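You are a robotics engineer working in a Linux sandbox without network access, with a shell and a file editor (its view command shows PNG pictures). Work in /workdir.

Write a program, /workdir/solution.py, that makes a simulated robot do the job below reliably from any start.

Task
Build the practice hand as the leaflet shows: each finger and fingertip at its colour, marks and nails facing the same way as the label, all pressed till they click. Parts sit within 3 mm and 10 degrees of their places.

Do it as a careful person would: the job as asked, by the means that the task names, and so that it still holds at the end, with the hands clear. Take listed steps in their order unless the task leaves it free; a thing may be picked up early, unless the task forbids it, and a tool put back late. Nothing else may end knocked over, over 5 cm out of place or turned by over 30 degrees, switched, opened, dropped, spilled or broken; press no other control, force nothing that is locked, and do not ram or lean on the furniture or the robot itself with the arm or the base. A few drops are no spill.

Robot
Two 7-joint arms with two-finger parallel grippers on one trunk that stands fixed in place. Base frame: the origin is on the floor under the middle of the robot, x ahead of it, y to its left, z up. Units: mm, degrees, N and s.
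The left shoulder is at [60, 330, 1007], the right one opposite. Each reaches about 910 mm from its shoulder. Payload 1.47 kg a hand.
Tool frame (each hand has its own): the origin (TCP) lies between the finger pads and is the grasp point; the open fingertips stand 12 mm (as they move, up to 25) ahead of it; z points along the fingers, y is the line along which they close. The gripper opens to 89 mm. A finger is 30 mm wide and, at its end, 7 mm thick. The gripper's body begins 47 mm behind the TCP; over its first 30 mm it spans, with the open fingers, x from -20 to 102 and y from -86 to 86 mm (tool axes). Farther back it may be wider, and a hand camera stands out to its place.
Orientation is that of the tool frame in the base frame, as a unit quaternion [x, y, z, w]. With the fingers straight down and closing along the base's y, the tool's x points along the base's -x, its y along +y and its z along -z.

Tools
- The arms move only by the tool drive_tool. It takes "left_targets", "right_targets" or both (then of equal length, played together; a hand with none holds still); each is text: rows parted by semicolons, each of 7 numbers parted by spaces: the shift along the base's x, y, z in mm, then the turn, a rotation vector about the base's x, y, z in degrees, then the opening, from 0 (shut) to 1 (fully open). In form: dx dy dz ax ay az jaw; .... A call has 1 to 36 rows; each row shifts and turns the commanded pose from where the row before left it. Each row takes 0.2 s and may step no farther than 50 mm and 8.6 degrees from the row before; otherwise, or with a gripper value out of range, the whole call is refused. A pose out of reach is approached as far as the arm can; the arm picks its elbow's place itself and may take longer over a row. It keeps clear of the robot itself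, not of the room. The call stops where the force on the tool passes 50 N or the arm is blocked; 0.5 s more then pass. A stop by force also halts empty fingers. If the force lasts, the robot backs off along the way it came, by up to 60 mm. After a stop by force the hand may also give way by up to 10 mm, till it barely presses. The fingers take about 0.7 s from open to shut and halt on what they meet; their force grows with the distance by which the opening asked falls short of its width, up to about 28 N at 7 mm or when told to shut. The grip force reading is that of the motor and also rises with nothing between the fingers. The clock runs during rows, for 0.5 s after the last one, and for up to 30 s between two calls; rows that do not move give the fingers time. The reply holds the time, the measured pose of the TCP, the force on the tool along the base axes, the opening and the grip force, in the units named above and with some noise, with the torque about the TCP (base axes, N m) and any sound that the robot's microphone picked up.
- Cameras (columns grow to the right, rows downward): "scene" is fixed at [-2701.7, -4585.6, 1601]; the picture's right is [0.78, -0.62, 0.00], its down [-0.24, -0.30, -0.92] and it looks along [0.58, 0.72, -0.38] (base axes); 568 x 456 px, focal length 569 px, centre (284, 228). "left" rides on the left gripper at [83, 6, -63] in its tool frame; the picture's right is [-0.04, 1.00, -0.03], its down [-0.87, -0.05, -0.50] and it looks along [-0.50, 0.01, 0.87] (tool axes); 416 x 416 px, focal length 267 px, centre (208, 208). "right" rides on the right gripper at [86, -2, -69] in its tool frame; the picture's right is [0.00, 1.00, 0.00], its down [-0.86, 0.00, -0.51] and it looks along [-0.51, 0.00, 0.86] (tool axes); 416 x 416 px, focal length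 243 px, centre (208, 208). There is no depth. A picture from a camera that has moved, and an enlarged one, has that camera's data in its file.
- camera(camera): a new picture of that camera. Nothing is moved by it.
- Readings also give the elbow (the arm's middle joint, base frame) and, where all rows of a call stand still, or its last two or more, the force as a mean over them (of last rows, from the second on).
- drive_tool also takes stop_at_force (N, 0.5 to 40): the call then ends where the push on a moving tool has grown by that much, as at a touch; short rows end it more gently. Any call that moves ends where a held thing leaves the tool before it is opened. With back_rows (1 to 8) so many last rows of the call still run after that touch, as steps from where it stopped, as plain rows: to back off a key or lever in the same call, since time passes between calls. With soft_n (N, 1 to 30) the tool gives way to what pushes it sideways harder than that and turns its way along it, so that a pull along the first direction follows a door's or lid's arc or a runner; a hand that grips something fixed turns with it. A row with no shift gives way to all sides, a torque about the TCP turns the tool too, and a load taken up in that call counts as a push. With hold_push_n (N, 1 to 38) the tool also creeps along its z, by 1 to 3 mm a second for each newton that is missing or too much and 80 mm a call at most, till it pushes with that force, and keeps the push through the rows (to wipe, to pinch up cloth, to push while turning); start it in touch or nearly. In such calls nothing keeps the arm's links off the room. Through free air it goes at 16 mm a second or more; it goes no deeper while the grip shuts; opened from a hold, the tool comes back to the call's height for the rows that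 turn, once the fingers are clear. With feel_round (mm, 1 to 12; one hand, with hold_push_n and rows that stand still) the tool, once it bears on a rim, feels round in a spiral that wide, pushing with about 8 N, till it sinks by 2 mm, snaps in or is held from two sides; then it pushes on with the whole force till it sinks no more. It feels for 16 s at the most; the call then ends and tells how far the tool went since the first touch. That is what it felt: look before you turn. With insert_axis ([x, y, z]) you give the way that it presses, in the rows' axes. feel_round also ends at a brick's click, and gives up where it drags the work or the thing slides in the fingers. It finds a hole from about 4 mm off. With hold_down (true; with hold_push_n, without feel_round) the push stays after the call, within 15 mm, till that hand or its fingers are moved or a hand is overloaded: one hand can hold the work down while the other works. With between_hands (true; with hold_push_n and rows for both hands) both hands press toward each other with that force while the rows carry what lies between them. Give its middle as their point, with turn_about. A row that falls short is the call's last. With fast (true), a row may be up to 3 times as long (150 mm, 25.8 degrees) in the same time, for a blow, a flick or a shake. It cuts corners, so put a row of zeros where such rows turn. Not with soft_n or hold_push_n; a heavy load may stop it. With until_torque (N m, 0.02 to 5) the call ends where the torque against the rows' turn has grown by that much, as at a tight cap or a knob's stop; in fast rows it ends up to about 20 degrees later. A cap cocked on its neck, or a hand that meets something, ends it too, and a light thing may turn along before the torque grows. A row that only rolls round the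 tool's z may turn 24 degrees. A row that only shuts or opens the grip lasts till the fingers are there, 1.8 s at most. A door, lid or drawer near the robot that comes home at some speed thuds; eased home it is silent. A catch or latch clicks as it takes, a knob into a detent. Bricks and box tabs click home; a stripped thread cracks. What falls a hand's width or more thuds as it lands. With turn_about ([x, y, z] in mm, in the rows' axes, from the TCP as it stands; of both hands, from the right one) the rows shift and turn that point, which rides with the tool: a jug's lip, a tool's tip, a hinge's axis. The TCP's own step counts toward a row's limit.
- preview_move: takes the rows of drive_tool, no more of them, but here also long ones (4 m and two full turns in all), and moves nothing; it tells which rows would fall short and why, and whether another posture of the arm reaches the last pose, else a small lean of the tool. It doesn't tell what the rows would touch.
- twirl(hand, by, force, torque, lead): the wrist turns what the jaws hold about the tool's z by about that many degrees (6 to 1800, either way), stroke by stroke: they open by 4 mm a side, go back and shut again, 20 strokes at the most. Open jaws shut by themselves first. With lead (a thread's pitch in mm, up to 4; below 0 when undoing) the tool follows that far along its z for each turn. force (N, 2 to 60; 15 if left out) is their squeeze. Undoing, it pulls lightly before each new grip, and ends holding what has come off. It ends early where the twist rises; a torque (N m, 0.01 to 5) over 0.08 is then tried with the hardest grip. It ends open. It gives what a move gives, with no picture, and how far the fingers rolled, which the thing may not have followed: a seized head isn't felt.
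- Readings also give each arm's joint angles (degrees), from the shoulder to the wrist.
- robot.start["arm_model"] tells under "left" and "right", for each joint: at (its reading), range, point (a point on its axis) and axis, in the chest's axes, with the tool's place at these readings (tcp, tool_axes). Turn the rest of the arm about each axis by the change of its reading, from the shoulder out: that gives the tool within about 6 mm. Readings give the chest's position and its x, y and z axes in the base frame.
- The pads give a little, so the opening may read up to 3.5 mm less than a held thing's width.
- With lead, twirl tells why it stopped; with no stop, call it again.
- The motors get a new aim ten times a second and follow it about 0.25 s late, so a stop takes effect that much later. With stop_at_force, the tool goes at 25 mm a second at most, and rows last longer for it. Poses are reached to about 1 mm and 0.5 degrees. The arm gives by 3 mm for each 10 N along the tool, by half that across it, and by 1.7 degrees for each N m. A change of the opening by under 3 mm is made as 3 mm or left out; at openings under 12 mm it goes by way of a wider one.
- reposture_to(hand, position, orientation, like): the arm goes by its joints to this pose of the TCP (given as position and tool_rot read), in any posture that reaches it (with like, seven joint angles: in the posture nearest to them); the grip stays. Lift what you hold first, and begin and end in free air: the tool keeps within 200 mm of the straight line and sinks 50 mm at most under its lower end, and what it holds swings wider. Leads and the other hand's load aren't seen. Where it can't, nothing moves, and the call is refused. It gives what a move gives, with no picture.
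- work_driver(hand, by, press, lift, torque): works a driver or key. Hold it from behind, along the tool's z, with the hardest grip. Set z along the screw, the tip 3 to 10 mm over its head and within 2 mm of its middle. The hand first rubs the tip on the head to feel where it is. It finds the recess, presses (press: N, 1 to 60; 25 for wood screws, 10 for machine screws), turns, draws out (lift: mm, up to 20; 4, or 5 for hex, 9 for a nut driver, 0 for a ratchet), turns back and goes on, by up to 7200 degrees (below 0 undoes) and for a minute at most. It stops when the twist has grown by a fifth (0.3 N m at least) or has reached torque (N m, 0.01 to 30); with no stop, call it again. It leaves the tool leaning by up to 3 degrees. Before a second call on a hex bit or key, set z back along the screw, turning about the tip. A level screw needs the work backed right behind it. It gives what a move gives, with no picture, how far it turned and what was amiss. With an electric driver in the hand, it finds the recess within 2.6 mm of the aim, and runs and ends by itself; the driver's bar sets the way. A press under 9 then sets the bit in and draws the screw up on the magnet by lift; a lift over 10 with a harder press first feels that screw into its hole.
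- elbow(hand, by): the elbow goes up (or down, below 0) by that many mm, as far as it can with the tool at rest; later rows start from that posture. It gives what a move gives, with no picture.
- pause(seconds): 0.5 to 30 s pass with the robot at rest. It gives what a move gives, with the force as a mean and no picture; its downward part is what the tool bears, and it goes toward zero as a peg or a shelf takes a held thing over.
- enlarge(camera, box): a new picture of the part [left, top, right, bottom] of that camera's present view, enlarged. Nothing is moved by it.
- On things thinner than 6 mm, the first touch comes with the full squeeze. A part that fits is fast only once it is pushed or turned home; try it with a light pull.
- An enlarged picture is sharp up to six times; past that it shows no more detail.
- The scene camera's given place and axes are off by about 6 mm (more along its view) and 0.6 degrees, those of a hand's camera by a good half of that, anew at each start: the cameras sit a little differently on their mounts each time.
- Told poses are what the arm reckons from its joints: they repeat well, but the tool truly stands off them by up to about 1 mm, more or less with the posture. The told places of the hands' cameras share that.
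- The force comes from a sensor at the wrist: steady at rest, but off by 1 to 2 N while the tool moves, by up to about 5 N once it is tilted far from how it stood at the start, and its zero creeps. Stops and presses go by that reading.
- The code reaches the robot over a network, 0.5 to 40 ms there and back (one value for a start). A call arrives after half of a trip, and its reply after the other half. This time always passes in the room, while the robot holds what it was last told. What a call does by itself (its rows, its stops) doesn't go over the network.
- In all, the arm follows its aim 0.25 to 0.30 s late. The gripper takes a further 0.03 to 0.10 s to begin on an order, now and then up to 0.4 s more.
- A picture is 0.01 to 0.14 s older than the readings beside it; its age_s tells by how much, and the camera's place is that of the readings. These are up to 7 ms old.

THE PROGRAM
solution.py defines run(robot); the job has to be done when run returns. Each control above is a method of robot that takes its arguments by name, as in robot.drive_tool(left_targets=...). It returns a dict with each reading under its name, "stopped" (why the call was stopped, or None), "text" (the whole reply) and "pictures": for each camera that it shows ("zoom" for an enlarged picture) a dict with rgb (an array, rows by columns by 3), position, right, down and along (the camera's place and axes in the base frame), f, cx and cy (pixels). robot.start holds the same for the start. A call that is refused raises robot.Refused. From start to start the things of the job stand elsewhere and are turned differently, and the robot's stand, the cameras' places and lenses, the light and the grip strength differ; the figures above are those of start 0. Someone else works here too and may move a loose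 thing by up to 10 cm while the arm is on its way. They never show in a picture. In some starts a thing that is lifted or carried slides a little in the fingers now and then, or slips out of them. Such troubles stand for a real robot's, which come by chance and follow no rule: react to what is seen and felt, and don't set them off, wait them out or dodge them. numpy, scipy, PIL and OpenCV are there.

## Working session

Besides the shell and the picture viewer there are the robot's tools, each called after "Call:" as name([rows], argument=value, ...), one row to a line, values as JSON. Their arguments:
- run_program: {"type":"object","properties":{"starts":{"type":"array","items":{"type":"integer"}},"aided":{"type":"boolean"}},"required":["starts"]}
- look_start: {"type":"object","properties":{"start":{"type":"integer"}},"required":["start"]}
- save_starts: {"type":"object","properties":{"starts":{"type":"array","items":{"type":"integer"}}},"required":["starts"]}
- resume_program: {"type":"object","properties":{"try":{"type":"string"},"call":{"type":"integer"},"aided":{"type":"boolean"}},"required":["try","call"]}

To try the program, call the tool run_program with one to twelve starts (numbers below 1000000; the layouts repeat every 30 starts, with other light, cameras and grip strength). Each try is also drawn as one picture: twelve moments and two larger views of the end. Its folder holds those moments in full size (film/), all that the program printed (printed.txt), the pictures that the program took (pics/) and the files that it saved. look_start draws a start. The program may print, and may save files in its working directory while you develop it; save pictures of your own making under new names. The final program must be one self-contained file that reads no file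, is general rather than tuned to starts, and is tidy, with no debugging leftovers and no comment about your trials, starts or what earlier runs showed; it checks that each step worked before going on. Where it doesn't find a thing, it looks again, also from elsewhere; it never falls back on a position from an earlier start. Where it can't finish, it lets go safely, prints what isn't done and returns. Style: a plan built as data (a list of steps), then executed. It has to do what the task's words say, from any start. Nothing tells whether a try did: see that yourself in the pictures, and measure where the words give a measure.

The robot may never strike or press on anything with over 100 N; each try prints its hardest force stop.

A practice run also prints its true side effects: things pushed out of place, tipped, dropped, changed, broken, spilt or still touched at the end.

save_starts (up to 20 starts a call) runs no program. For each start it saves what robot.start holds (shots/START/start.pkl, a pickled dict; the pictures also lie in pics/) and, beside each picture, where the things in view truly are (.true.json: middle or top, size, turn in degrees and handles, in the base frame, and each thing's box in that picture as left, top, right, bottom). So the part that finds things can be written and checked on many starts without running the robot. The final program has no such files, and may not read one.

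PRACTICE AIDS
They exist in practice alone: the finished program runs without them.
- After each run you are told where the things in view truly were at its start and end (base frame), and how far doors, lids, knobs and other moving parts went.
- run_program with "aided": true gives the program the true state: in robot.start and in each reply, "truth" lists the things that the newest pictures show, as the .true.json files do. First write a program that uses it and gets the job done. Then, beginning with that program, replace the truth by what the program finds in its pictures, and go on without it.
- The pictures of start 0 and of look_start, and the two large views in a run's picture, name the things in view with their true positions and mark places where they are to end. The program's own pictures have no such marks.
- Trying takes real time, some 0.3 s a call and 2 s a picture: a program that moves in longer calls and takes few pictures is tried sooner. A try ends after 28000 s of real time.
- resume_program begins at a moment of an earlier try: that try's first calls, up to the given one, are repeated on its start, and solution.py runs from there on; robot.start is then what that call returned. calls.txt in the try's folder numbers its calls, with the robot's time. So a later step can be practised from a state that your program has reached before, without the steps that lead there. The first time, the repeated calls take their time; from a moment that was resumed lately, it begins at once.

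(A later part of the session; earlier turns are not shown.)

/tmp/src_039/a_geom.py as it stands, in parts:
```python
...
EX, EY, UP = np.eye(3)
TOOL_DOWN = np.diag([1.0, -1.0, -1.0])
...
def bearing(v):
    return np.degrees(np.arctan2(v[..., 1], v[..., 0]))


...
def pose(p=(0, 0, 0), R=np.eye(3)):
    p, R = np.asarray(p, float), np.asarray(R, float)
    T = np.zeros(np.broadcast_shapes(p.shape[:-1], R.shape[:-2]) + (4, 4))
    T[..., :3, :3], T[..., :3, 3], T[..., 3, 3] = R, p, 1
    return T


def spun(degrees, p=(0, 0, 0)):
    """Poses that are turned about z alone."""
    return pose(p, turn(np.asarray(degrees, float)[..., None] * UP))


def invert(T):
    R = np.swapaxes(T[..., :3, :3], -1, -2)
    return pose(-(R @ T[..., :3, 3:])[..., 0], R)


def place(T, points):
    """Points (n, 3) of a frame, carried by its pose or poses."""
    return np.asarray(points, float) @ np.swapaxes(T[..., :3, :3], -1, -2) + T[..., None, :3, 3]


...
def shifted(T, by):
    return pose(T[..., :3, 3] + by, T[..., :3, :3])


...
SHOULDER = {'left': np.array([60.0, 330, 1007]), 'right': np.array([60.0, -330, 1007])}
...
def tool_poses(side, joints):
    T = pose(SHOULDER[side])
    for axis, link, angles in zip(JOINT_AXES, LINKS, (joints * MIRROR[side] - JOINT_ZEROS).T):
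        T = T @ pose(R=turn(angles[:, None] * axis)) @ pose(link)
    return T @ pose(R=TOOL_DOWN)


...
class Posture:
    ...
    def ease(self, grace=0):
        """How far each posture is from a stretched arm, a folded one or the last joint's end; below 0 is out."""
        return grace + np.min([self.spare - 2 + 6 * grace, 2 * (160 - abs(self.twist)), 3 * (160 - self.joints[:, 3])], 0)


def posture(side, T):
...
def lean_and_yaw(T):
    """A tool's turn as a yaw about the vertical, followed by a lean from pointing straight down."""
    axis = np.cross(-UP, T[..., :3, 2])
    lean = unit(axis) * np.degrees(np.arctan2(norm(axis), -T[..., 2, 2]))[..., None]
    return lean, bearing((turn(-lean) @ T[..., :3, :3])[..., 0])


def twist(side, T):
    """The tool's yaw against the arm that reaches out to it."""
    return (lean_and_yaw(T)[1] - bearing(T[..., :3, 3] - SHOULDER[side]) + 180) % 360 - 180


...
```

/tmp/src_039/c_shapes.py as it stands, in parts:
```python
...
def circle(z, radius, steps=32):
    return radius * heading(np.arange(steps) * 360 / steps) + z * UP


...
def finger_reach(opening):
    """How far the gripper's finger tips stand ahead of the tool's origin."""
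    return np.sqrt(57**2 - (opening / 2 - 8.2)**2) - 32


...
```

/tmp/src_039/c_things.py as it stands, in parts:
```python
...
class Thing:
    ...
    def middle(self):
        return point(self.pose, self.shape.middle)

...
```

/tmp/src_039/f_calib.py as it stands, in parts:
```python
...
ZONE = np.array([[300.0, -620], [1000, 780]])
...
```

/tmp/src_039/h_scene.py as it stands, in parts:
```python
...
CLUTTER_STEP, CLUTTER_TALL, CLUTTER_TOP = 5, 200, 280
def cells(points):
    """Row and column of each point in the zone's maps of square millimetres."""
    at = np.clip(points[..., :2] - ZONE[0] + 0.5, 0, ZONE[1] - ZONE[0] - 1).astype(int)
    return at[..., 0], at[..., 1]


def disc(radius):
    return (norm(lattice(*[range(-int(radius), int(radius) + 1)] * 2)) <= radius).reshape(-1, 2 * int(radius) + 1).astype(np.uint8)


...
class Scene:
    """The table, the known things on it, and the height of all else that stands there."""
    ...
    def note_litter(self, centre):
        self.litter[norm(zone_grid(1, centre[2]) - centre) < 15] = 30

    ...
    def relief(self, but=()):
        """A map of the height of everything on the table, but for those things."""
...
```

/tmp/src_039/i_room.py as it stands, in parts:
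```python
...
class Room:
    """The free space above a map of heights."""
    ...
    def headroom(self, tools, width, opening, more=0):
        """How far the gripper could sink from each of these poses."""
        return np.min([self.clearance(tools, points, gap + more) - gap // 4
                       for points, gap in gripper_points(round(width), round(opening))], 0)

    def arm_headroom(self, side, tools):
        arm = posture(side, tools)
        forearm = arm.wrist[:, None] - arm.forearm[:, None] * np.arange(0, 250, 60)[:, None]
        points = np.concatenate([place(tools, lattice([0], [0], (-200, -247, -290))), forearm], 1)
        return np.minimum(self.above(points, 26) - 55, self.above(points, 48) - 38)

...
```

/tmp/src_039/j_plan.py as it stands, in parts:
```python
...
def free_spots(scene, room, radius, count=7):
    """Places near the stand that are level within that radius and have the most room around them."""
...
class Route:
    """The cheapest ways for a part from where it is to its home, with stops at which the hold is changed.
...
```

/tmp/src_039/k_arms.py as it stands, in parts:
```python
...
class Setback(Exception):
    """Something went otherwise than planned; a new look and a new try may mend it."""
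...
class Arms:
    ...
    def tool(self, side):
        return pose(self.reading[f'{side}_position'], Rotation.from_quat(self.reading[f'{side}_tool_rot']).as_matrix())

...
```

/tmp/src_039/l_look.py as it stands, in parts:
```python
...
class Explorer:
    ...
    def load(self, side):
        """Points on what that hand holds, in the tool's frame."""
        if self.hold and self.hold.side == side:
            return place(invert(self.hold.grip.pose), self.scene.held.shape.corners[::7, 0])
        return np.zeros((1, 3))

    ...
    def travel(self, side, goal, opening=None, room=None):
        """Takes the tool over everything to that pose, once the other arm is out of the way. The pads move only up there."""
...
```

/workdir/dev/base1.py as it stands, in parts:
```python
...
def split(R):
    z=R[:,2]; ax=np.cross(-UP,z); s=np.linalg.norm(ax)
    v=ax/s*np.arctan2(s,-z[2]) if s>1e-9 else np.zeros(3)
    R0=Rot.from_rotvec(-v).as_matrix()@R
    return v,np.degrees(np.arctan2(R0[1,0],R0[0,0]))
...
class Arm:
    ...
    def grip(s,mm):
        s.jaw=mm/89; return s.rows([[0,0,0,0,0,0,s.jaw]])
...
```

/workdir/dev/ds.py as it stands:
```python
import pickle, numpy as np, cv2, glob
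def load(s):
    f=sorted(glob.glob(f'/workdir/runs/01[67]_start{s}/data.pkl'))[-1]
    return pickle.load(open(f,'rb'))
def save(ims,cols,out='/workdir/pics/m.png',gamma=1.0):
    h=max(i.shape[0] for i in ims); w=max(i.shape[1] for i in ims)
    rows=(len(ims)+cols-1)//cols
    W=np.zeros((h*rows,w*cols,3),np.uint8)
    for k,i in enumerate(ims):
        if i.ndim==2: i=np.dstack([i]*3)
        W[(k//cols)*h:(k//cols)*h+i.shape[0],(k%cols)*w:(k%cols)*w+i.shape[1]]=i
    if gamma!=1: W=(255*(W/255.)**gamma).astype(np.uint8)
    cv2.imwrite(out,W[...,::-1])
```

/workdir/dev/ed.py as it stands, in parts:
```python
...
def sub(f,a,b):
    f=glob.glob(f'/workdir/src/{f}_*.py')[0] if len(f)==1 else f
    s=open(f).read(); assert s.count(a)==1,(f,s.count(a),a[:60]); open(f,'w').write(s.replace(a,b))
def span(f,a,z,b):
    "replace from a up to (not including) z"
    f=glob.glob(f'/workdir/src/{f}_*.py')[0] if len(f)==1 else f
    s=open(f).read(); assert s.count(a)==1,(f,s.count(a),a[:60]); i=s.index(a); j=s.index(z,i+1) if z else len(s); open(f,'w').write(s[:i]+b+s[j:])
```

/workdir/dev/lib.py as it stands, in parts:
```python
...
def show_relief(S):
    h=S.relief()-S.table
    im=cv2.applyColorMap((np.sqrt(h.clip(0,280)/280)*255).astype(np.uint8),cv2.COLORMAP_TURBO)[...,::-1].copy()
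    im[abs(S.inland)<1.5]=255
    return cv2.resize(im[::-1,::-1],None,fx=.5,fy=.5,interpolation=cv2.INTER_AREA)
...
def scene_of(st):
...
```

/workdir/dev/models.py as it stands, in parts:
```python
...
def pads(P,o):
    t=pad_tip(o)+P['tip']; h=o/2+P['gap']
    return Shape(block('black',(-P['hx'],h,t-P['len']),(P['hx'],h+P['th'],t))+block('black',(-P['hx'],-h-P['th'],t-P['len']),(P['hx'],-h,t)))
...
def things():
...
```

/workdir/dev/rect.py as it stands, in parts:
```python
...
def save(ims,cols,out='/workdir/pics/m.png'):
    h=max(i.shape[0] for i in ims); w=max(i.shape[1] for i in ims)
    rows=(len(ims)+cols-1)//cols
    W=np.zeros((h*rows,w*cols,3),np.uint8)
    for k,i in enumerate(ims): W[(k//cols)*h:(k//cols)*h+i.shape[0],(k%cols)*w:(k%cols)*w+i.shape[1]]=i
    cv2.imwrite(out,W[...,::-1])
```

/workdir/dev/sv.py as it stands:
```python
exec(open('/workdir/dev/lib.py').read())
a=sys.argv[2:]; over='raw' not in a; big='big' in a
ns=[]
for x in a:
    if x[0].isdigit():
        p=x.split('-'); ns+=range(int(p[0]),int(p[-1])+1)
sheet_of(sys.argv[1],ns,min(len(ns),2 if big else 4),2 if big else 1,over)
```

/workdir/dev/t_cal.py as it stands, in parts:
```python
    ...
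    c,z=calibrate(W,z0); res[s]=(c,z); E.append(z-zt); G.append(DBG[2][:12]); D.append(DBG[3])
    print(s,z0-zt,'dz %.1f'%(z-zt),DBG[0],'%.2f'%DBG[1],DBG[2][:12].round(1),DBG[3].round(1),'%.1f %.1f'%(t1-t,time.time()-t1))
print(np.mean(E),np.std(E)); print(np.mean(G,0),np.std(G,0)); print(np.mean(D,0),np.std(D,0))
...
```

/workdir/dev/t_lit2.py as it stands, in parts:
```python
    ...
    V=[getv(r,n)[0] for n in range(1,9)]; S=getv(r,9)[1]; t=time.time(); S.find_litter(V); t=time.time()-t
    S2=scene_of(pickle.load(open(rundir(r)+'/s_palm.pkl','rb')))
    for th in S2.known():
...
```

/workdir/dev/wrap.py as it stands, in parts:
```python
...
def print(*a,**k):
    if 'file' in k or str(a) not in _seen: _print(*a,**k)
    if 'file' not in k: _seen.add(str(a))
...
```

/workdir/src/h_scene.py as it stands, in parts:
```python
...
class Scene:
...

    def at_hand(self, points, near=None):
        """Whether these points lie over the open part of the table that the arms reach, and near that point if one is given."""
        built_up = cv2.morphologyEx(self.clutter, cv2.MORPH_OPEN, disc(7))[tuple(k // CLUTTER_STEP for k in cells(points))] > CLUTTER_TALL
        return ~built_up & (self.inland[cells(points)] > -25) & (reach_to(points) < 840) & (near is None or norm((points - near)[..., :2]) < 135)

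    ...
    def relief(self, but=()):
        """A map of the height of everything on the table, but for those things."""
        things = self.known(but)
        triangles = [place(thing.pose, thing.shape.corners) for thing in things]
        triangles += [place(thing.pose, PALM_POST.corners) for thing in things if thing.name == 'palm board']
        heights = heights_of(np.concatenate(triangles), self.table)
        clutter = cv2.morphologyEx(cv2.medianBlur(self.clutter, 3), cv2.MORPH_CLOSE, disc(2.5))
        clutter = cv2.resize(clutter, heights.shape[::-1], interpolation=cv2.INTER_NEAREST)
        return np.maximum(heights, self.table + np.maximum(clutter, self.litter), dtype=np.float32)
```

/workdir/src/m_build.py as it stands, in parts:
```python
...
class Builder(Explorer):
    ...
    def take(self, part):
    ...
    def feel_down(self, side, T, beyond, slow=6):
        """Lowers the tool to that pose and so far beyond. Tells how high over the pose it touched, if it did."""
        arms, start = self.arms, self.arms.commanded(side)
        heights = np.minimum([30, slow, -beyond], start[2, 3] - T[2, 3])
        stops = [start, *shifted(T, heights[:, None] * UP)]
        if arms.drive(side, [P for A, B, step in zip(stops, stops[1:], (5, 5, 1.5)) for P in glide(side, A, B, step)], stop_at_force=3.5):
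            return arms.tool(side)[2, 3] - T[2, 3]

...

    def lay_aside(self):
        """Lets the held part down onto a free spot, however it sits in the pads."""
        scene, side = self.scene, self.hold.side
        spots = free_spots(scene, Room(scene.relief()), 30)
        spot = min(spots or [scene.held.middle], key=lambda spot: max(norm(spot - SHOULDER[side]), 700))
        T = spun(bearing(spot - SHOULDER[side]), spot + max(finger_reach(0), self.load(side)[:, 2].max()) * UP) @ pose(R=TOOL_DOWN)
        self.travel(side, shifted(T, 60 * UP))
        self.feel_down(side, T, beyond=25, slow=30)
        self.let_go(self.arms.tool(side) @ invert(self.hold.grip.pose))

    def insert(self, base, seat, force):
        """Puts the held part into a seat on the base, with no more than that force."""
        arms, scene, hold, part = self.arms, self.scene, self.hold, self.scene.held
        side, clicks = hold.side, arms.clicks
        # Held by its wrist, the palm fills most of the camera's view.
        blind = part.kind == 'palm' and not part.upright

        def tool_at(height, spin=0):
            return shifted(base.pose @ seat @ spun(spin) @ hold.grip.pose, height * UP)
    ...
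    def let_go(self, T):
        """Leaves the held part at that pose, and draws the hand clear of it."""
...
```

View /workdir/runs/039_start128/film.png

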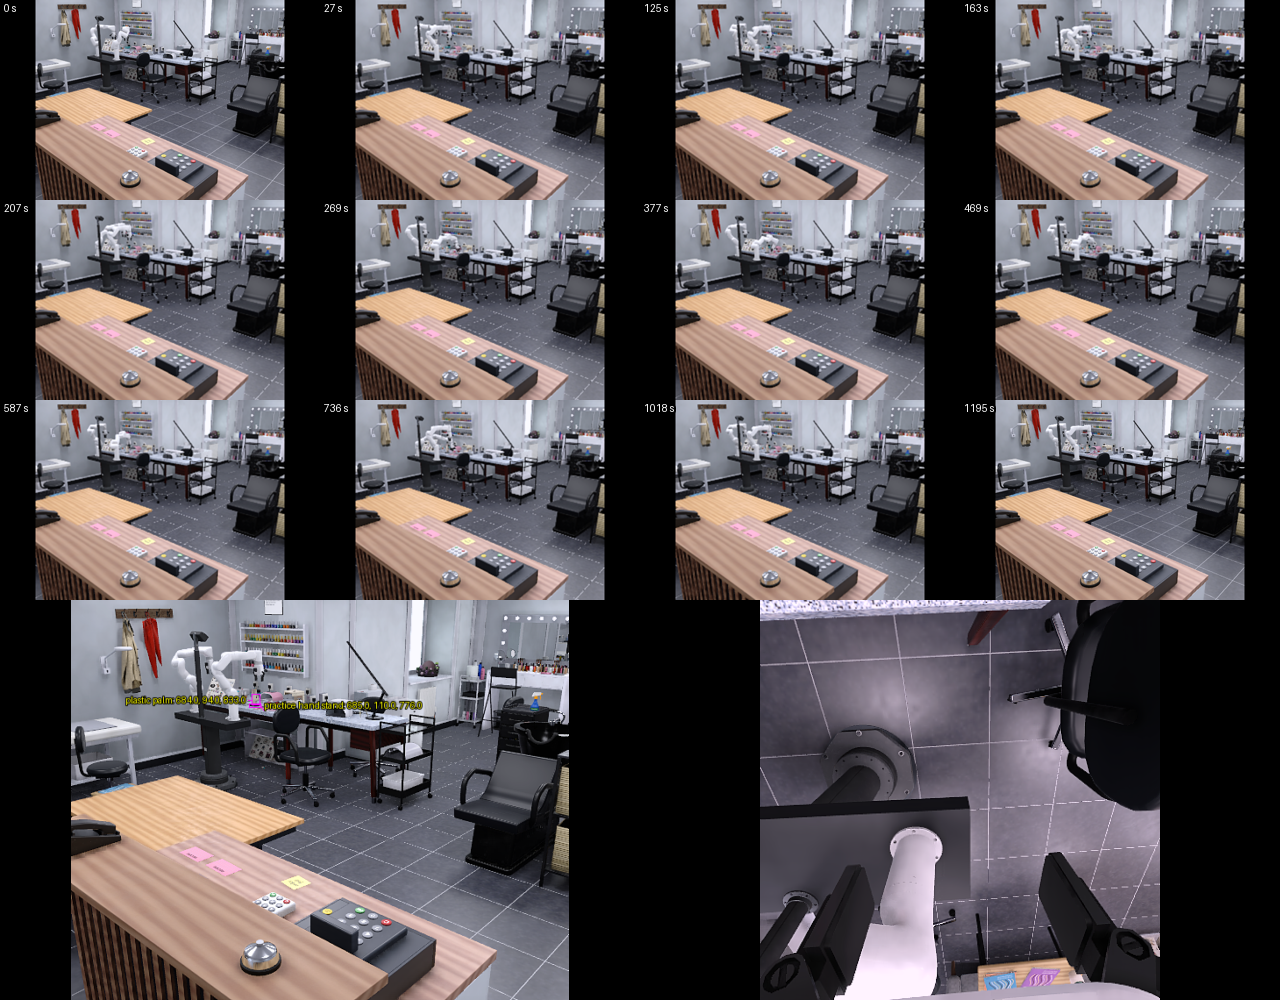

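```bash
cd /workdir && export OMP_NUM_THREADS=1 && sed -n 70,120p dev/lib.py; cat > /tmp/a.py <<'E'
exec(open('/workdir/dev/lib.py').read())
d=pickle.load(open('runs/039_start128/v072.pkl','rb')); S=scene_of(d['state']); R=Room(S.relief())
print('table',S.table,{n:t.pose[:3,3] for n,t in S.things.items() if t.fitted})
sp=free_spots(S,R,30); print(sp)
spot=np.array([597,11.5,S.table]); T=spun(bearing(spot-SHOULDER['right']),spot+25*UP)@pose(R=TOOL_DOWN)
for h in 0,30,60: print(h,R.headroom(shifted(T,h*UP),25,25))
ims=[show_relief(S)]
d=pickle.load(open('runs/039_start128/v130.pkl','rb')); S=scene_of(d['state']); R=Room(S.relief())
print(d['tool'][:3,3],R.headroom(d['tool'],89,89,11))
for k,t in d['truth'].items(): print(k,t.get('centre'),t.get('size'),t.get('turn'),t.get('yaw'))
im=show_relief(S)
def px(p): return int((ZONE[1][1]-p[1])/2),int((ZONE[1][0]-p[0])/2)
cv2.circle(im,px((751,441)),4,(255,255,255),1)
ims.append(im); save(np.vstack(ims),'m'); print(ZONE)
E
python3 /tmp/a.py
```

```text
    return S
def getv(r,n):
    d=pickle.load(open(f'{rundir(r)}/v{n:03d}.pkl','rb')); st=d.get('state')
    if st is None: st=pickle.load(open(f'{rundir(r)}/v009.pkl','rb'))['state']
    v=classified(View(d['pic'],d['side'],d['tool'],d['opening'],st['correction'][d['side']]),st['white'][d['side']],st['table']); v.n=n
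    S=scene_of(st); v.st=st
    if st['hold']: v.load=[replace(S.held,pose=v.tool@invert(st['hold'][1]))]
    return v,S
def sheet_of(r,ns,cols=4,scale=1,over=True):
    ims=[]
    for n in ns:
        v,S=getv(r,n)
        im=draw(v,[(t.shape,t.pose) for t in S.known()+v.load if v.glimpses(t.middle,t.shape.radius)] if over else [],scale)
        cv2.putText(im,str(n),(4,18),0,.6,(255,255,0),2); ims.append(im)
    save(ims,cols)
def _d(A,B):
    D=invert(A)@B
    with np.printoptions(precision=1): return 'd%s r%s'%(D[:3,3],rotvec(D[:3,:3]))
table 751.79760672495 {'stand': array([685.26, 109.79, 751.67]), 'palm': array([684.97, 109.81, 775.66]), 'red finger': array([680.2 ,  42.96, 843.66]), 'yellow finger': array([682.5 ,  75.36, 887.66]), 'teal finger': array([684.18,  98.3 , 887.67]), 'purple finger': array([685.71, 121.26, 887.66]), 'pink finger': array([687.55, 144.18, 887.68])}
[array([595. ,  10. , 751.8]), array([575. , 185. , 751.8]), array([ 625. , -335. ,  751.8]), array([755. , 225. , 751.8]), array([ 625. , -405. ,  751.8]), array([760. , 330. , 751.8]), array([800. , 170. , 751.8])]
0 -118.76800606801874
30 -88.76800606801874
60 -58.768006068018735
[ 744.61  466.23 1007.06] 52.57524238917108
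practice hand stand [685.0, 110.0, 776.0] [124.0, 124.0, 46.0] None 86.0
plastic palm [684.0, 94.0, 833.0] [126.0, 38.0, 112.0] None 86.0
plastic thumb [681.0, 43.0, 861.0] [18.0, 18.0, 55.0] None 90.0
plastic index finger [683.0, 75.0, 913.0] [18.0, 18.0, 71.0] None 87.0
plastic long finger [685.0, 98.0, 917.0] [18.0, 18.0, 80.0] None 86.0
plastic ring finger [686.0, 121.0, 915.0] [18.0, 18.0, 75.0] None 86.0
plastic little finger [688.0, 144.0, 907.0] [18.0, 18.0, 60.0] None 86.0
red fingertip [581.0, -101.0, 767.0] [16.0, 17.0, 35.0] None 64.0
yellow fingertip [546.0, -251.0, 761.0] [16.0, 17.0, 35.0] None -178.0
teal fingertip [795.0, 134.0, 1.0] [16.0, 17.0, 35.0] None 13.0
purple fingertip [584.0, -191.0, 767.0] [16.0, 17.0, 35.0] None 118.0
pink fingertip [609.0, -179.0, 776.0] [16.0, 17.0, 35.0] None 81.0
practice nail [843.0, 416.0, 764.0] [40.0, 40.0, 22.0] None -86.0
practice hand leaflet [629.0, 670.0, 886.0] [420.0, 193.0, 265.0] None -85.0
nail file [791.0, 649.0, 755.0] [178.0, 20.0, 4.0] None -86.0Traceback (most recent call last):
  File "/tmp/a.py", line 14, in <module>
    ims.append(im); save(np.vstack(ims),'m'); print(ZONE)
                    ~~~~^^^^^^^^^^^^^^^^^^^^
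  File "/workdir/dev/ds.py", line 7, in save
    rows=(len(ims)+cols-1)//cols
          ~~~~~~~~^~~~~
TypeError: unsupported operand type(s) for +: 'int' and 'str'
```

```bash
cd /workdir && export OMP_NUM_THREADS=1 && cat > /tmp/a.py <<'E'
exec(open('/workdir/dev/lib.py').read())
ims=[]
def px(p): return int((ZONE[1][1]-p[1])/2),int((ZONE[1][0]-p[0])/2)
for n in 9,130:
    d=pickle.load(open('runs/039_start128/v%03d.pkl'%n,'rb')); S=scene_of(d['state'])
    im=show_relief(S)
    cv2.circle(im,px((751,441)),4,(255,255,255),1)
    c=place(spun(-85,(629,670,0)),[(210,96,0),(210,-96,0),(-210,-96,0),(-210,96,0)])
    cv2.polylines(im,[np.array([px(p) for p in c])],True,(255,255,255),1)
    ims.append(im)
save(ims,2); print(ZONE)
E
python3 /tmp/a.py; cp pics/m.png pics/m2.png; python3 dev/sv.py 039_start128 3,4,127,128,129,130 raw; grep -A8 -i "side eff" runs/039_start128/printed.txt | head
```

```text
[[ 300. -620.]
 [1000.  780.]]Traceback (most recent call last):
  File "/workdir/dev/sv.py", line 6, in <module>
    p=x.split('-'); ns+=range(int(p[0]),int(p[-1])+1)
                              ~~~^^^^^^
ValueError: invalid literal for int() with base 10: '3,4,127,128,129,130'
```

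View /workdir/pics/m2.png

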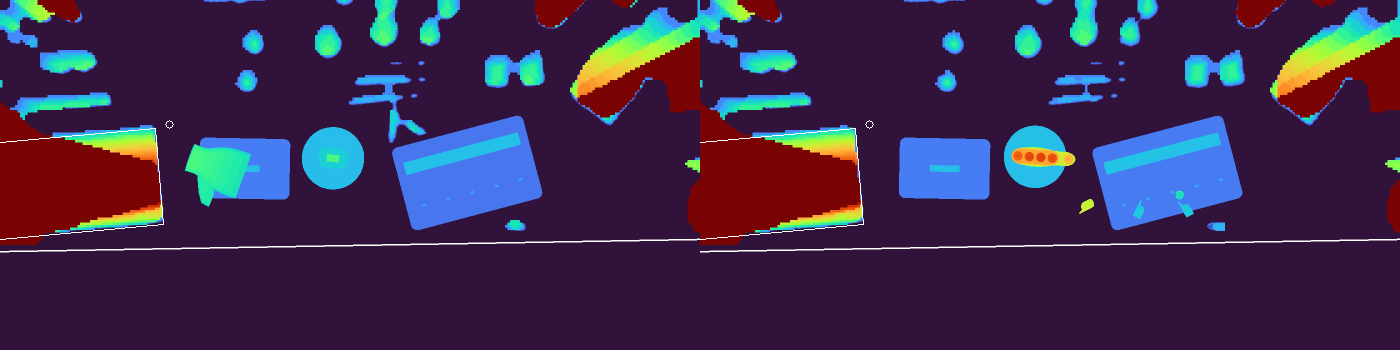

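View /workdir/pics/m.png

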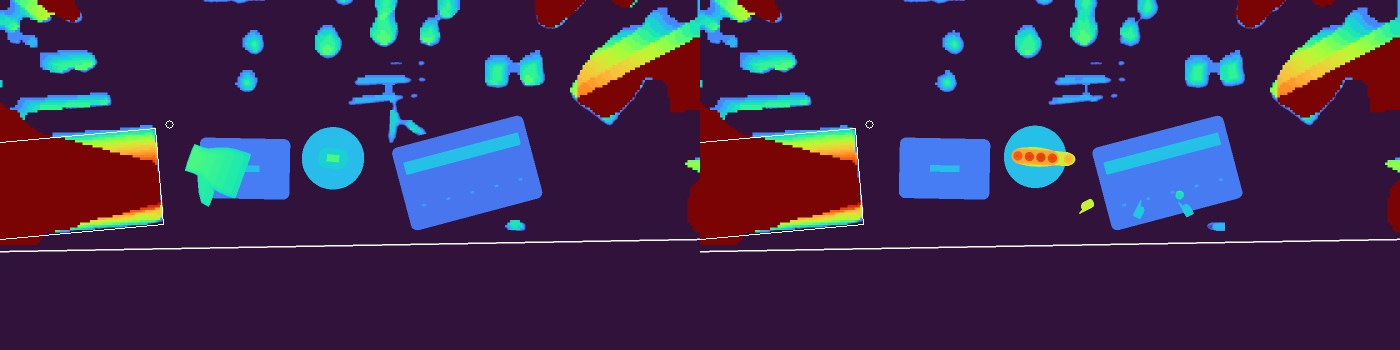

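```bash
cd /workdir && export OMP_NUM_THREADS=1 && cat > /tmp/a.py <<'E'
exec(open('/workdir/dev/lib.py').read())
d=pickle.load(open('runs/039_start128/v130.pkl','rb')); S=scene_of(d['state']); R=Room(S.relief())
J=np.array([[-5,49,2,41,-23,86,-3],[10,50,-14,49,-29,81,84.]])
for T in [d['tool'],*tool_poses('left',J)]:
    print(T[:3,3],'lean',lean_and_yaw(T),'tw',twist('left',T),'head',R.headroom(T,89,89),R.headroom(T,89,89,11),R.arm_headroom('left',T[None]),posture('left',T).spare)
    print(place(T,[(110,0,-64),(102,0,-52),(0,50,12),(0,-50,12),(-60,0,-80)]))
d2=pickle.load(open('runs/039_start128/v131.pkl','rb'))
print(d['truth']['practice hand leaflet'])
import glob
for f in sorted(glob.glob('runs/039_start128/v13*.pkl')):
    t=pickle.load(open(f,'rb'))['truth']; print(f,t.get('practice hand leaflet',{}).get('centre'))
E
python3 /tmp/a.py; python3 dev/sv.py 039_start128 3 4 127 128 129 130 raw; grep "c483" runs/039_start128/log.txt | cut -c1-300; cat runs/039_start128/printed.txt | tail -5 | cut -c1-600; cat /workdir/dev/lr.sh
```

```text
[ 744.61  466.23 1007.06] lean (array([21.53, -2.75,  0.  ]), np.float64(-0.45976782493776686)) tw -11.71364497522103 head 202.5899045001554 52.57524238917108 [379.22] [9.29]
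[[ 851.5   440.95 1071.35]
 [ 844.07  445.48 1059.85]
 [ 745.22  424.12  977.56]
 [ 745.13  517.14 1014.27]
 [ 680.93  437.86 1078.76]]
[ 743.61  468.65 1012.9 ] lean (array([21.68, -2.72,  0.  ]), np.float64(-0.06807606772889892)) tw -11.53295606236614 head 208.34043739135632 58.244157207993794 [384.89] [8.1]
[[ 850.52  443.92 1077.35]
 [ 843.09  448.43 1065.85]
 [ 744.55  426.61  983.3 ]
 [ 743.79  519.54 1020.22]
 [ 679.97  439.71 1084.4 ]]
[751.53 436.61 991.58] lean (array([39.26, -2.63,  0.  ]), np.float64(78.49954445033158)) tw 69.73523741040361 head 216.79890217988077 80.27000523624031 [332.58] [15.63]
[[ 769.11  479.27 1110.18]
 [ 768.14  480.81 1095.88]
 [ 801.14  435.75  978.07]
 [ 702.94  452.66  986.53]
 [ 737.08  340.66 1015.75]]
{'name': 'practice hand leaflet', 'centre': [629.0, 670.0, 886.0], 'size': [420.0, 193.0, 265.0], 'yaw': -85.0, 'tilt': 0, 'foot_top_z': [753.0, 1018.0]}
runs/039_start128/v130.pkl [629.0, 670.0, 886.0]
runs/039_start128/v131.pkl None
runs/039_start128/v132.pkl None
runs/039_start128/v133.pkl None
 1163 c483    STOP None stopped in row 15 (left hand): the force on the tool passed its limit at 62 N (the readings are from after the stop); the commanded pose is now the me
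 1166 c483   push None stopped in row 15 (left hand): the force on the tool passed its limit at 62 N (the readings are from after the stop); the commanded pose is now the measured one moved [  6.6 -24.7 -14.4] 81.3deg F [ 4.3 -2.3 -7.1] op 88.8
 1166 c483 SETBACK the left arm did not get there (stopped in row 15 (left hand): the force on the tool passed its limit at 62 N (the readings are from after the stop); the commanded pose is now the measured one)
teal tip: it has shifted in the grip
Stopped: the teal tip is nowhere to be seen. Not done: fit part teal tip, fit part yellow tip, fit part red tip, fit part pink tip, fit part purple tip, put stand back, inspect
real 1460s cpu 177s 254MB
#!/bin/bash
# lr.sh run from to  (line numbers)
d=$(ls -d /workdir/runs/*$1 | tail -1)
sed -n "$2,$3p" $d/log.txt | grep -v "jaw [1-9]" | sed 's/; the commanded pose.*//; s/(the readings are from after the stop)//; s/{.beyond[^}]*}//; s/  */ /g; s/\[ /[/g' | sed 's/^ *[0-9]* //' | cut -c1-160
```

View /workdir/pics/m.png

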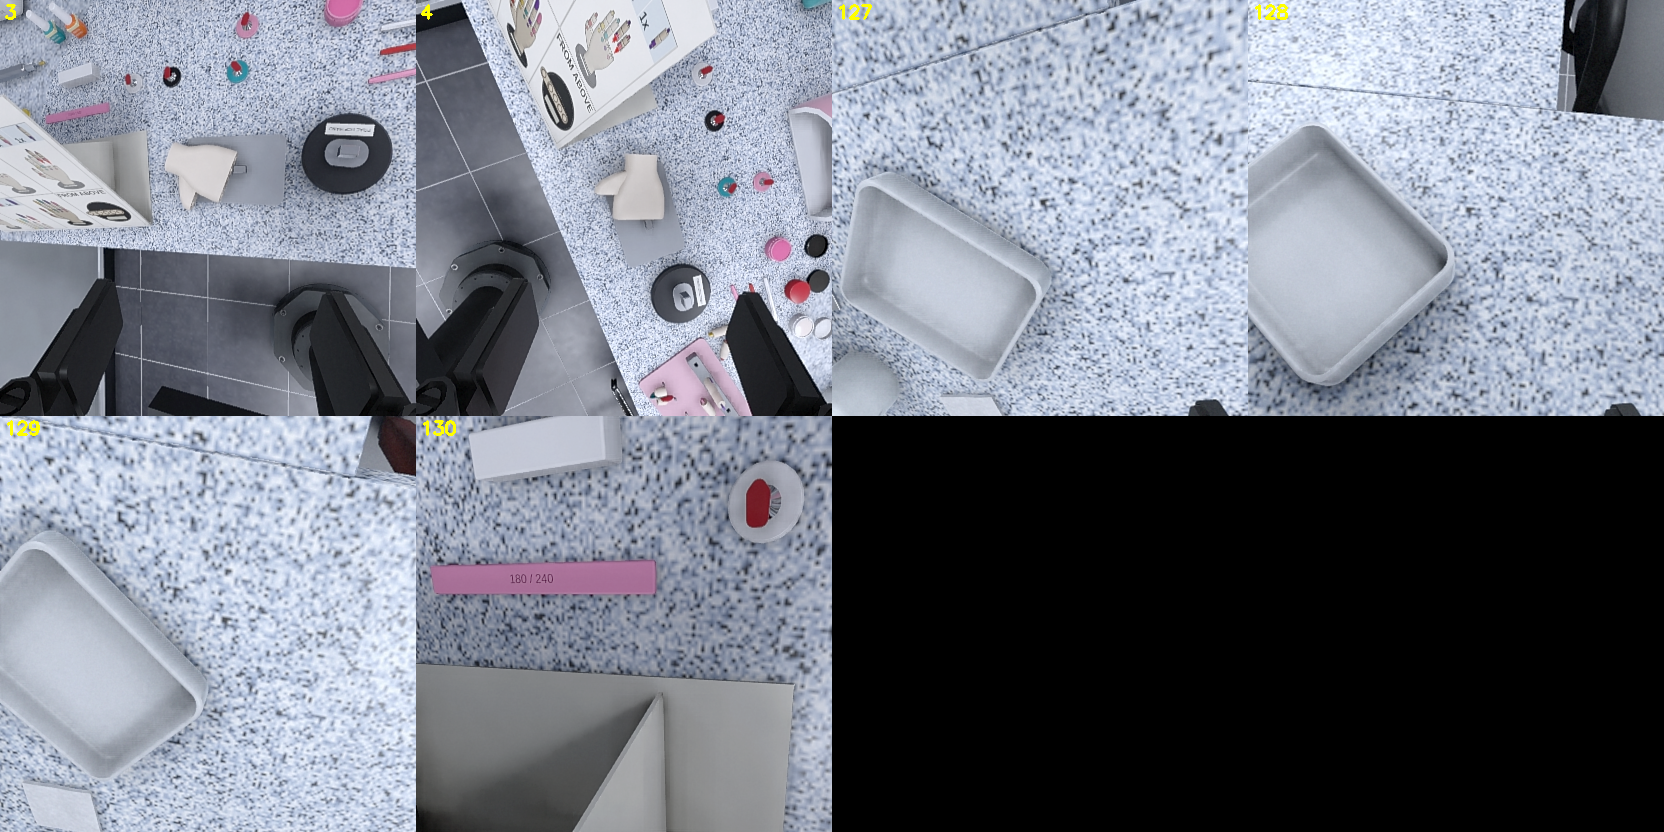

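```bash
cd /workdir && grep -n "its limit" runs/039_start79/log.txt | cut -c1-200; n=$(grep -n "its limit" runs/039_start79/log.txt | head -1 | cut -d: -f1); dev/lr.sh 039_start79 $((n-16)) $((n+10)); echo; for r in runs/03[5-9]_*; do c=$(grep -c "STOP.*its limit" $r/log.txt); [ "$c" != 0 ] && echo $r $(grep "STOP.*its limit" $r/log.txt | sed 's/.*\(c[0-9]*\) *STOP.* at \([0-9]*\) N.*/\1:\2/'); done
```

```text
208:  784 c305    STOP 10 stopped in row 3 (right hand): the force on the tool passed its limit at 50 N (the readings are from after the stop); the commanded pose is now the me
c269 jaw 0 -> 0.0 F [0. -0.1 0.2]
c271 feel None off [-0.6 -0.3 -0.6] F [0. -0.1 0.2]
c275 HUNT pink finger [674.2 -203.7 767.6]
c282 see v64 pink finger -0.33 REJECTED d[2.6 -4.1 0.9] r[-14.2 -1.6 -4. ] err[-5 -34 2]
c282 see v64 pink finger 0.55 d[1.3 -7.4 35. ] r[-9.8 -2.1 -3.9] err[0 0 -1]
c282 PUSHED pink finger [-6.3 -35.5 0. ] [-1.4 -0.6 -0.3]
c282 SETBACK there was no room to take it
c291 see v68 rack 0.42 d[-0.2 -0.3 -0.1] r[0. 0. 0.1] err[0 0 -1]
c291 see v68 pink finger 0.47 d[-0.2 -0. 0.1] r[-0.6 0.3 1.1] err[0 0 -1]
c291 see v68 red tip 0.43 d[-0.5 -0.1 0.2] r[-0.2 0.6 0.5] err[0 0 -1]
c291 see v68 yellow tip 0.66 d[0.1 -0. 0.1] r[0.4 -1. -1.7] err[0 0 -1]
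c291 HUNT pink finger [678.7 -169. 767.2]
c297 see v71 pink finger 0.47 d[0.1 0.2 0.3] r[0.2 -0.2 1.8] err[0 0 -1]
c298 REPOSTURE [12 11 0 104 0 65 38] got [10 11 2 104 0 65 38] [573.7, -219.7, 963.0] 
c299 jaw 0 -> 0.0 F [-0.1 -0.4 -0.1]
c301 feel None off [0. 0.6 0.3] F [0.1 -0.3 -0.1]
c305 STOP 10 stopped in row 3 (right hand): the force on the tool passed its limit at 50 N 
c305 HUNT pink finger [654. -139.8 767.3]
c313 see v74 pink finger -0.40 REJECTED d[-0.6 0.5 -0.5] r[-1. 0.5 1.4] err[-16 19 -1]
c313 see v74 pink finger 0.67 d[-4.4 21.8 -11.2] r[-4.4 -3.8 -56.4] err[0 0 0]
c313 PUSHED pink finger [-25.7 30.6 0. ] [-7.9 8.7 0.3]
c313 SETBACK there was no room to take it
c314 grip right w17 lean 13 twist 45 padend [-0.7 -1.2 16.3] total 23.6
c317 see v75 pink finger 0.64 d[-0.3 0.2 0.5] r[0.2 0.2 -6.9] err[1 0 0]
c317 grip right w17 lean 13 twist 45 padend [-0.6 -1.3 16.3] total 23.9

runs/035_start106 c119:67 c120:69
runs/035_start92 c580:56
runs/036_start97 c148:50 c250:66 c270:62 c431:58
runs/039_start128 c483:62
runs/039_start79 c305:50
```

```bash
cd /workdir && export OMP_NUM_THREADS=1; awk '$1>=270 && $1<=276 || $1>=299 && $1<=308' runs/039_start79/trace.txt | cut -c1-200; python3 dev/sv.py 039_start79 62 64 69 70 71 72 73 74
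```

```text
270 drive left [674.5, -110.8, 831.5] [40 53 -7 67  9 41 20] [0.0, -0.1, 0.2] 0.0
271 drive left [672.8, -110.2, 795.3] [40 56 -6 68 10 37 20] [0.0, -0.1, 0.2] 0.0
272 drive left [664.5, -160.9, 797.3] [43 62 -7 56  8 41 26] [-0.1, 2.4, 3.2] 0.0
273 drive left [664.8, -161.0, 797.5] [43 63 -7 55  8 42 26] [-0.5, 2.3, 4.9] 0.0
274 drive left [666.8, -143.6, 794.3] [42 60 -6 60  9 40 24] [-0.3, -0.6, 1.0] 0.0
275 drive left [667.2, -143.6, 824.4] [42 58 -7 60  8 43 24] [0.2, -0.1, 0.1] 0.0
276 drive left [329.4, 420.5, 1118.2] [ 21 -42 -24 123 -16  96   0] [0.1, -0.1, 0.1] 0.0
299 drive right [573.6, -219.6, 963.2] [ 10  11   2 104   0  65  38] [-0.1, -0.4, -0.1] 0.0
300 drive right [703.1, -200.2, 833.1] [  5  45  10  74  -8  61 -24] [0.2, -0.3, 0.0] 0.0
301 drive right [703.5, -199.7, 798.4] [  5  48   9  76  -8  57 -24] [0.1, -0.3, -0.1] 0.0
302 drive right [667.5, -159.1, 801.4] [  8  42  10  85  -9  54 -19] [-0.8, -3.3, 5.3] 0.0
303 drive right [668.2, -159.1, 801.2] [  8  42  10  85  -8  54 -19] [-2.9, -5.9, 9.6] 0.0
304 drive right [679.3, -165.4, 801.9] [  7  44  10  82  -8  54 -21] [0.5, 1.6, 8.2] 0.0
305 drive right [676.1, -166.0, 801.2] [  7  44  10  82  -8  55 -21] [-0.3, -0.8, 1.0] 0.0
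306 drive right [676.6, -166.9, 815.5] [  7  42  10  82  -8  56 -21] [0.0, -0.1, 0.1] 0.0
307 drive right [676.7, -166.8, 816.0] [  7  42  10  82  -8  56 -21] [0.0, -0.1, -0.1] 89.0
308 drive right [675.9, -119.4, 957.3] [ 20  56   7  33 -13 100 -18] [0.0, 0.1, -0.2] 89.0
```

View /workdir/pics/m.png

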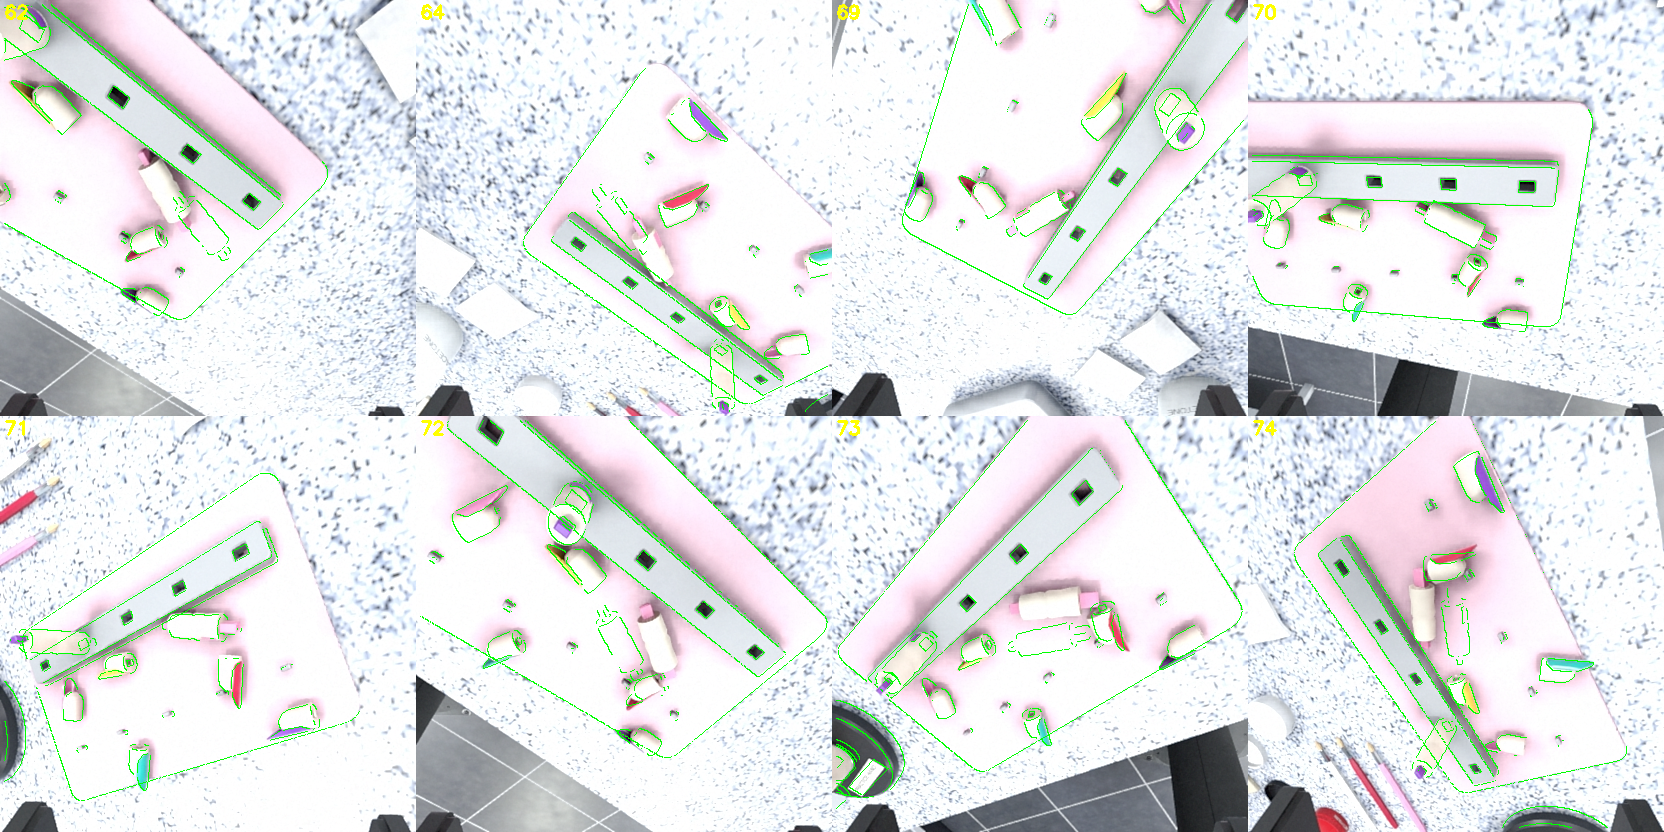

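```bash
cd /workdir && export OMP_NUM_THREADS=1 && cat > /tmp/e.py <<'E'
import sys; sys.path.insert(0,'/workdir/dev')
from ed import *
span('m','    def lay_aside(self):','    def insert(self','''    def lay_aside(self):
        """Lets the held part down onto a free spot, however it sits in the pads."""
        scene, side, room = self.scene, self.hold.side, Room(self.scene.relief())
        spots = np.array(free_spots(scene, room, 30) or [np.append(scene.held.middle[:2], scene.table)])
        heights = max(finger_reach(0), self.load(side)[:, 2].max()) * UP
        tools = spun(range(0, 360, 30), spots[:, None] + heights).reshape(-1, 4, 4) @ pose(R=TOOL_DOWN)
        clear = np.min([room.headroom(tools, 0, self.hold.grip.width + 16, 3) + 6, room.arm_headroom(side, tools),
                        posture(side, shifted(tools, 60 * UP)).ease()], 0)
        T = tools[np.argmin(100 * np.maximum(-clear, 0) + np.arange(len(tools)) + abs(twist(side, tools) - twist(side, self.arms.tool(side))) / 3)]
        self.travel(side, shifted(T, 60 * UP))
        if (self.feel_down(side, T, beyond=25, slow=30) or 0) > 30:
            scene.note_litter(T[:3, 3])
            raise Setback('its place is taken')
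        self.let_go(self.arms.tool(side) @ invert(self.hold.grip.pose))

''')
sub('h','''    def at_hand(self, points, near=None):
        """Whether these points lie over the open part of the table that the arms reach, and near that point if one is given."""
        built_up = cv2.morphologyEx(self.clutter, cv2.MORPH_OPEN, disc(7))[tuple(k // CLUTTER_STEP for k in cells(points))] > CLUTTER_TALL
''','''    def built_up(self):
        """Where in the clutter map something wide and tall stands."""
        return np.uint8(cv2.morphologyEx(self.clutter, cv2.MORPH_OPEN, disc(7)) > CLUTTER_TALL)

    def at_hand(self, points, near=None):
        """Whether these points lie over the open part of the table that the arms reach, and near that point if one is given."""
        built_up = self.built_up()[tuple(k // CLUTTER_STEP for k in cells(points))] > 0
''')
sub('h','''        clutter = cv2.resize(clutter, heights''','''        # A tall thing may overhang its low rim.
        clutter[(cv2.dilate(self.built_up(), disc(14)) > 0) & (clutter > 60)] = CLUTTER_TOP
        clutter = cv2.resize(clutter, heights''')
E
cat dev/ed.py; python3 /tmp/e.py; cat > /tmp/a.py <<'E'
exec(open('/workdir/dev/lib.py').read())
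ims=[]
runs={}
for r in sorted(glob.glob('runs/03[5-9]_start*')): runs[int(r.split('start')[1])%30]=r
for k,r in sorted(runs.items()):
    st=pickle.load(open(r+'/s_palm.pkl','rb')); S=scene_of(st)
    im=show_relief(S); cv2.putText(im,r[5:],(4,340),0,.6,(255,255,255),1); ims.append(im[:260])
    R=Route(S,S.things['palm']); a=(R.take[0]+R.onward).min(initial=np.inf)
    bu=Scene.built_up; Scene.built_up=lambda s: 0*bu(s)
    R=Route(S,S.things['palm']); b=(R.take[0]+R.onward).min(initial=np.inf); Scene.built_up=bu
    print(r,'%.1f %.1f'%(b,a),flush=True)
save([cv2.resize(i,None,fx=.7,fy=.7,interpolation=cv2.INTER_AREA) for i in ims],3)
E
python3 /tmp/a.py
```

```text
import glob
def sub(f,a,b):
    f=glob.glob(f'/workdir/src/{f}_*.py')[0] if len(f)==1 else f
    s=open(f).read(); assert s.count(a)==1,(f,s.count(a),a[:60]); open(f,'w').write(s.replace(a,b))
def span(f,a,z,b):
    "replace from a up to (not including) z"
    f=glob.glob(f'/workdir/src/{f}_*.py')[0] if len(f)==1 else f
    s=open(f).read(); assert s.count(a)==1,(f,s.count(a),a[:60]); i=s.index(a); j=s.index(z,i+1) if z else len(s); open(f,'w').write(s[:i]+b+s[j:])
runs/039_start120 10.5 10.5
runs/039_start121 10.5 10.5
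runs/039_start122 0.8 0.8
runs/039_start123 14.1 14.1
runs/039_start124 16.5 16.5
runs/039_start125 10.1 10.1
runs/039_start96 17.9 17.9
runs/039_start127 16.2 16.2
runs/039_start128 10.8 10.8
runs/039_start129 10.8 10.8
runs/038_start70 18.1 20.9
runs/038_start71 2.1 2.1
runs/038_start72 25.7 25.7
runs/038_start73 2.2 2.2
runs/037_start74 23.8 23.8
runs/038_start105 12.8 12.8
runs/037_start46 29.7 29.7
runs/038_start77 16.4 16.4
runs/038_start78 10.7 10.7
runs/039_start79 1.2 1.2
```

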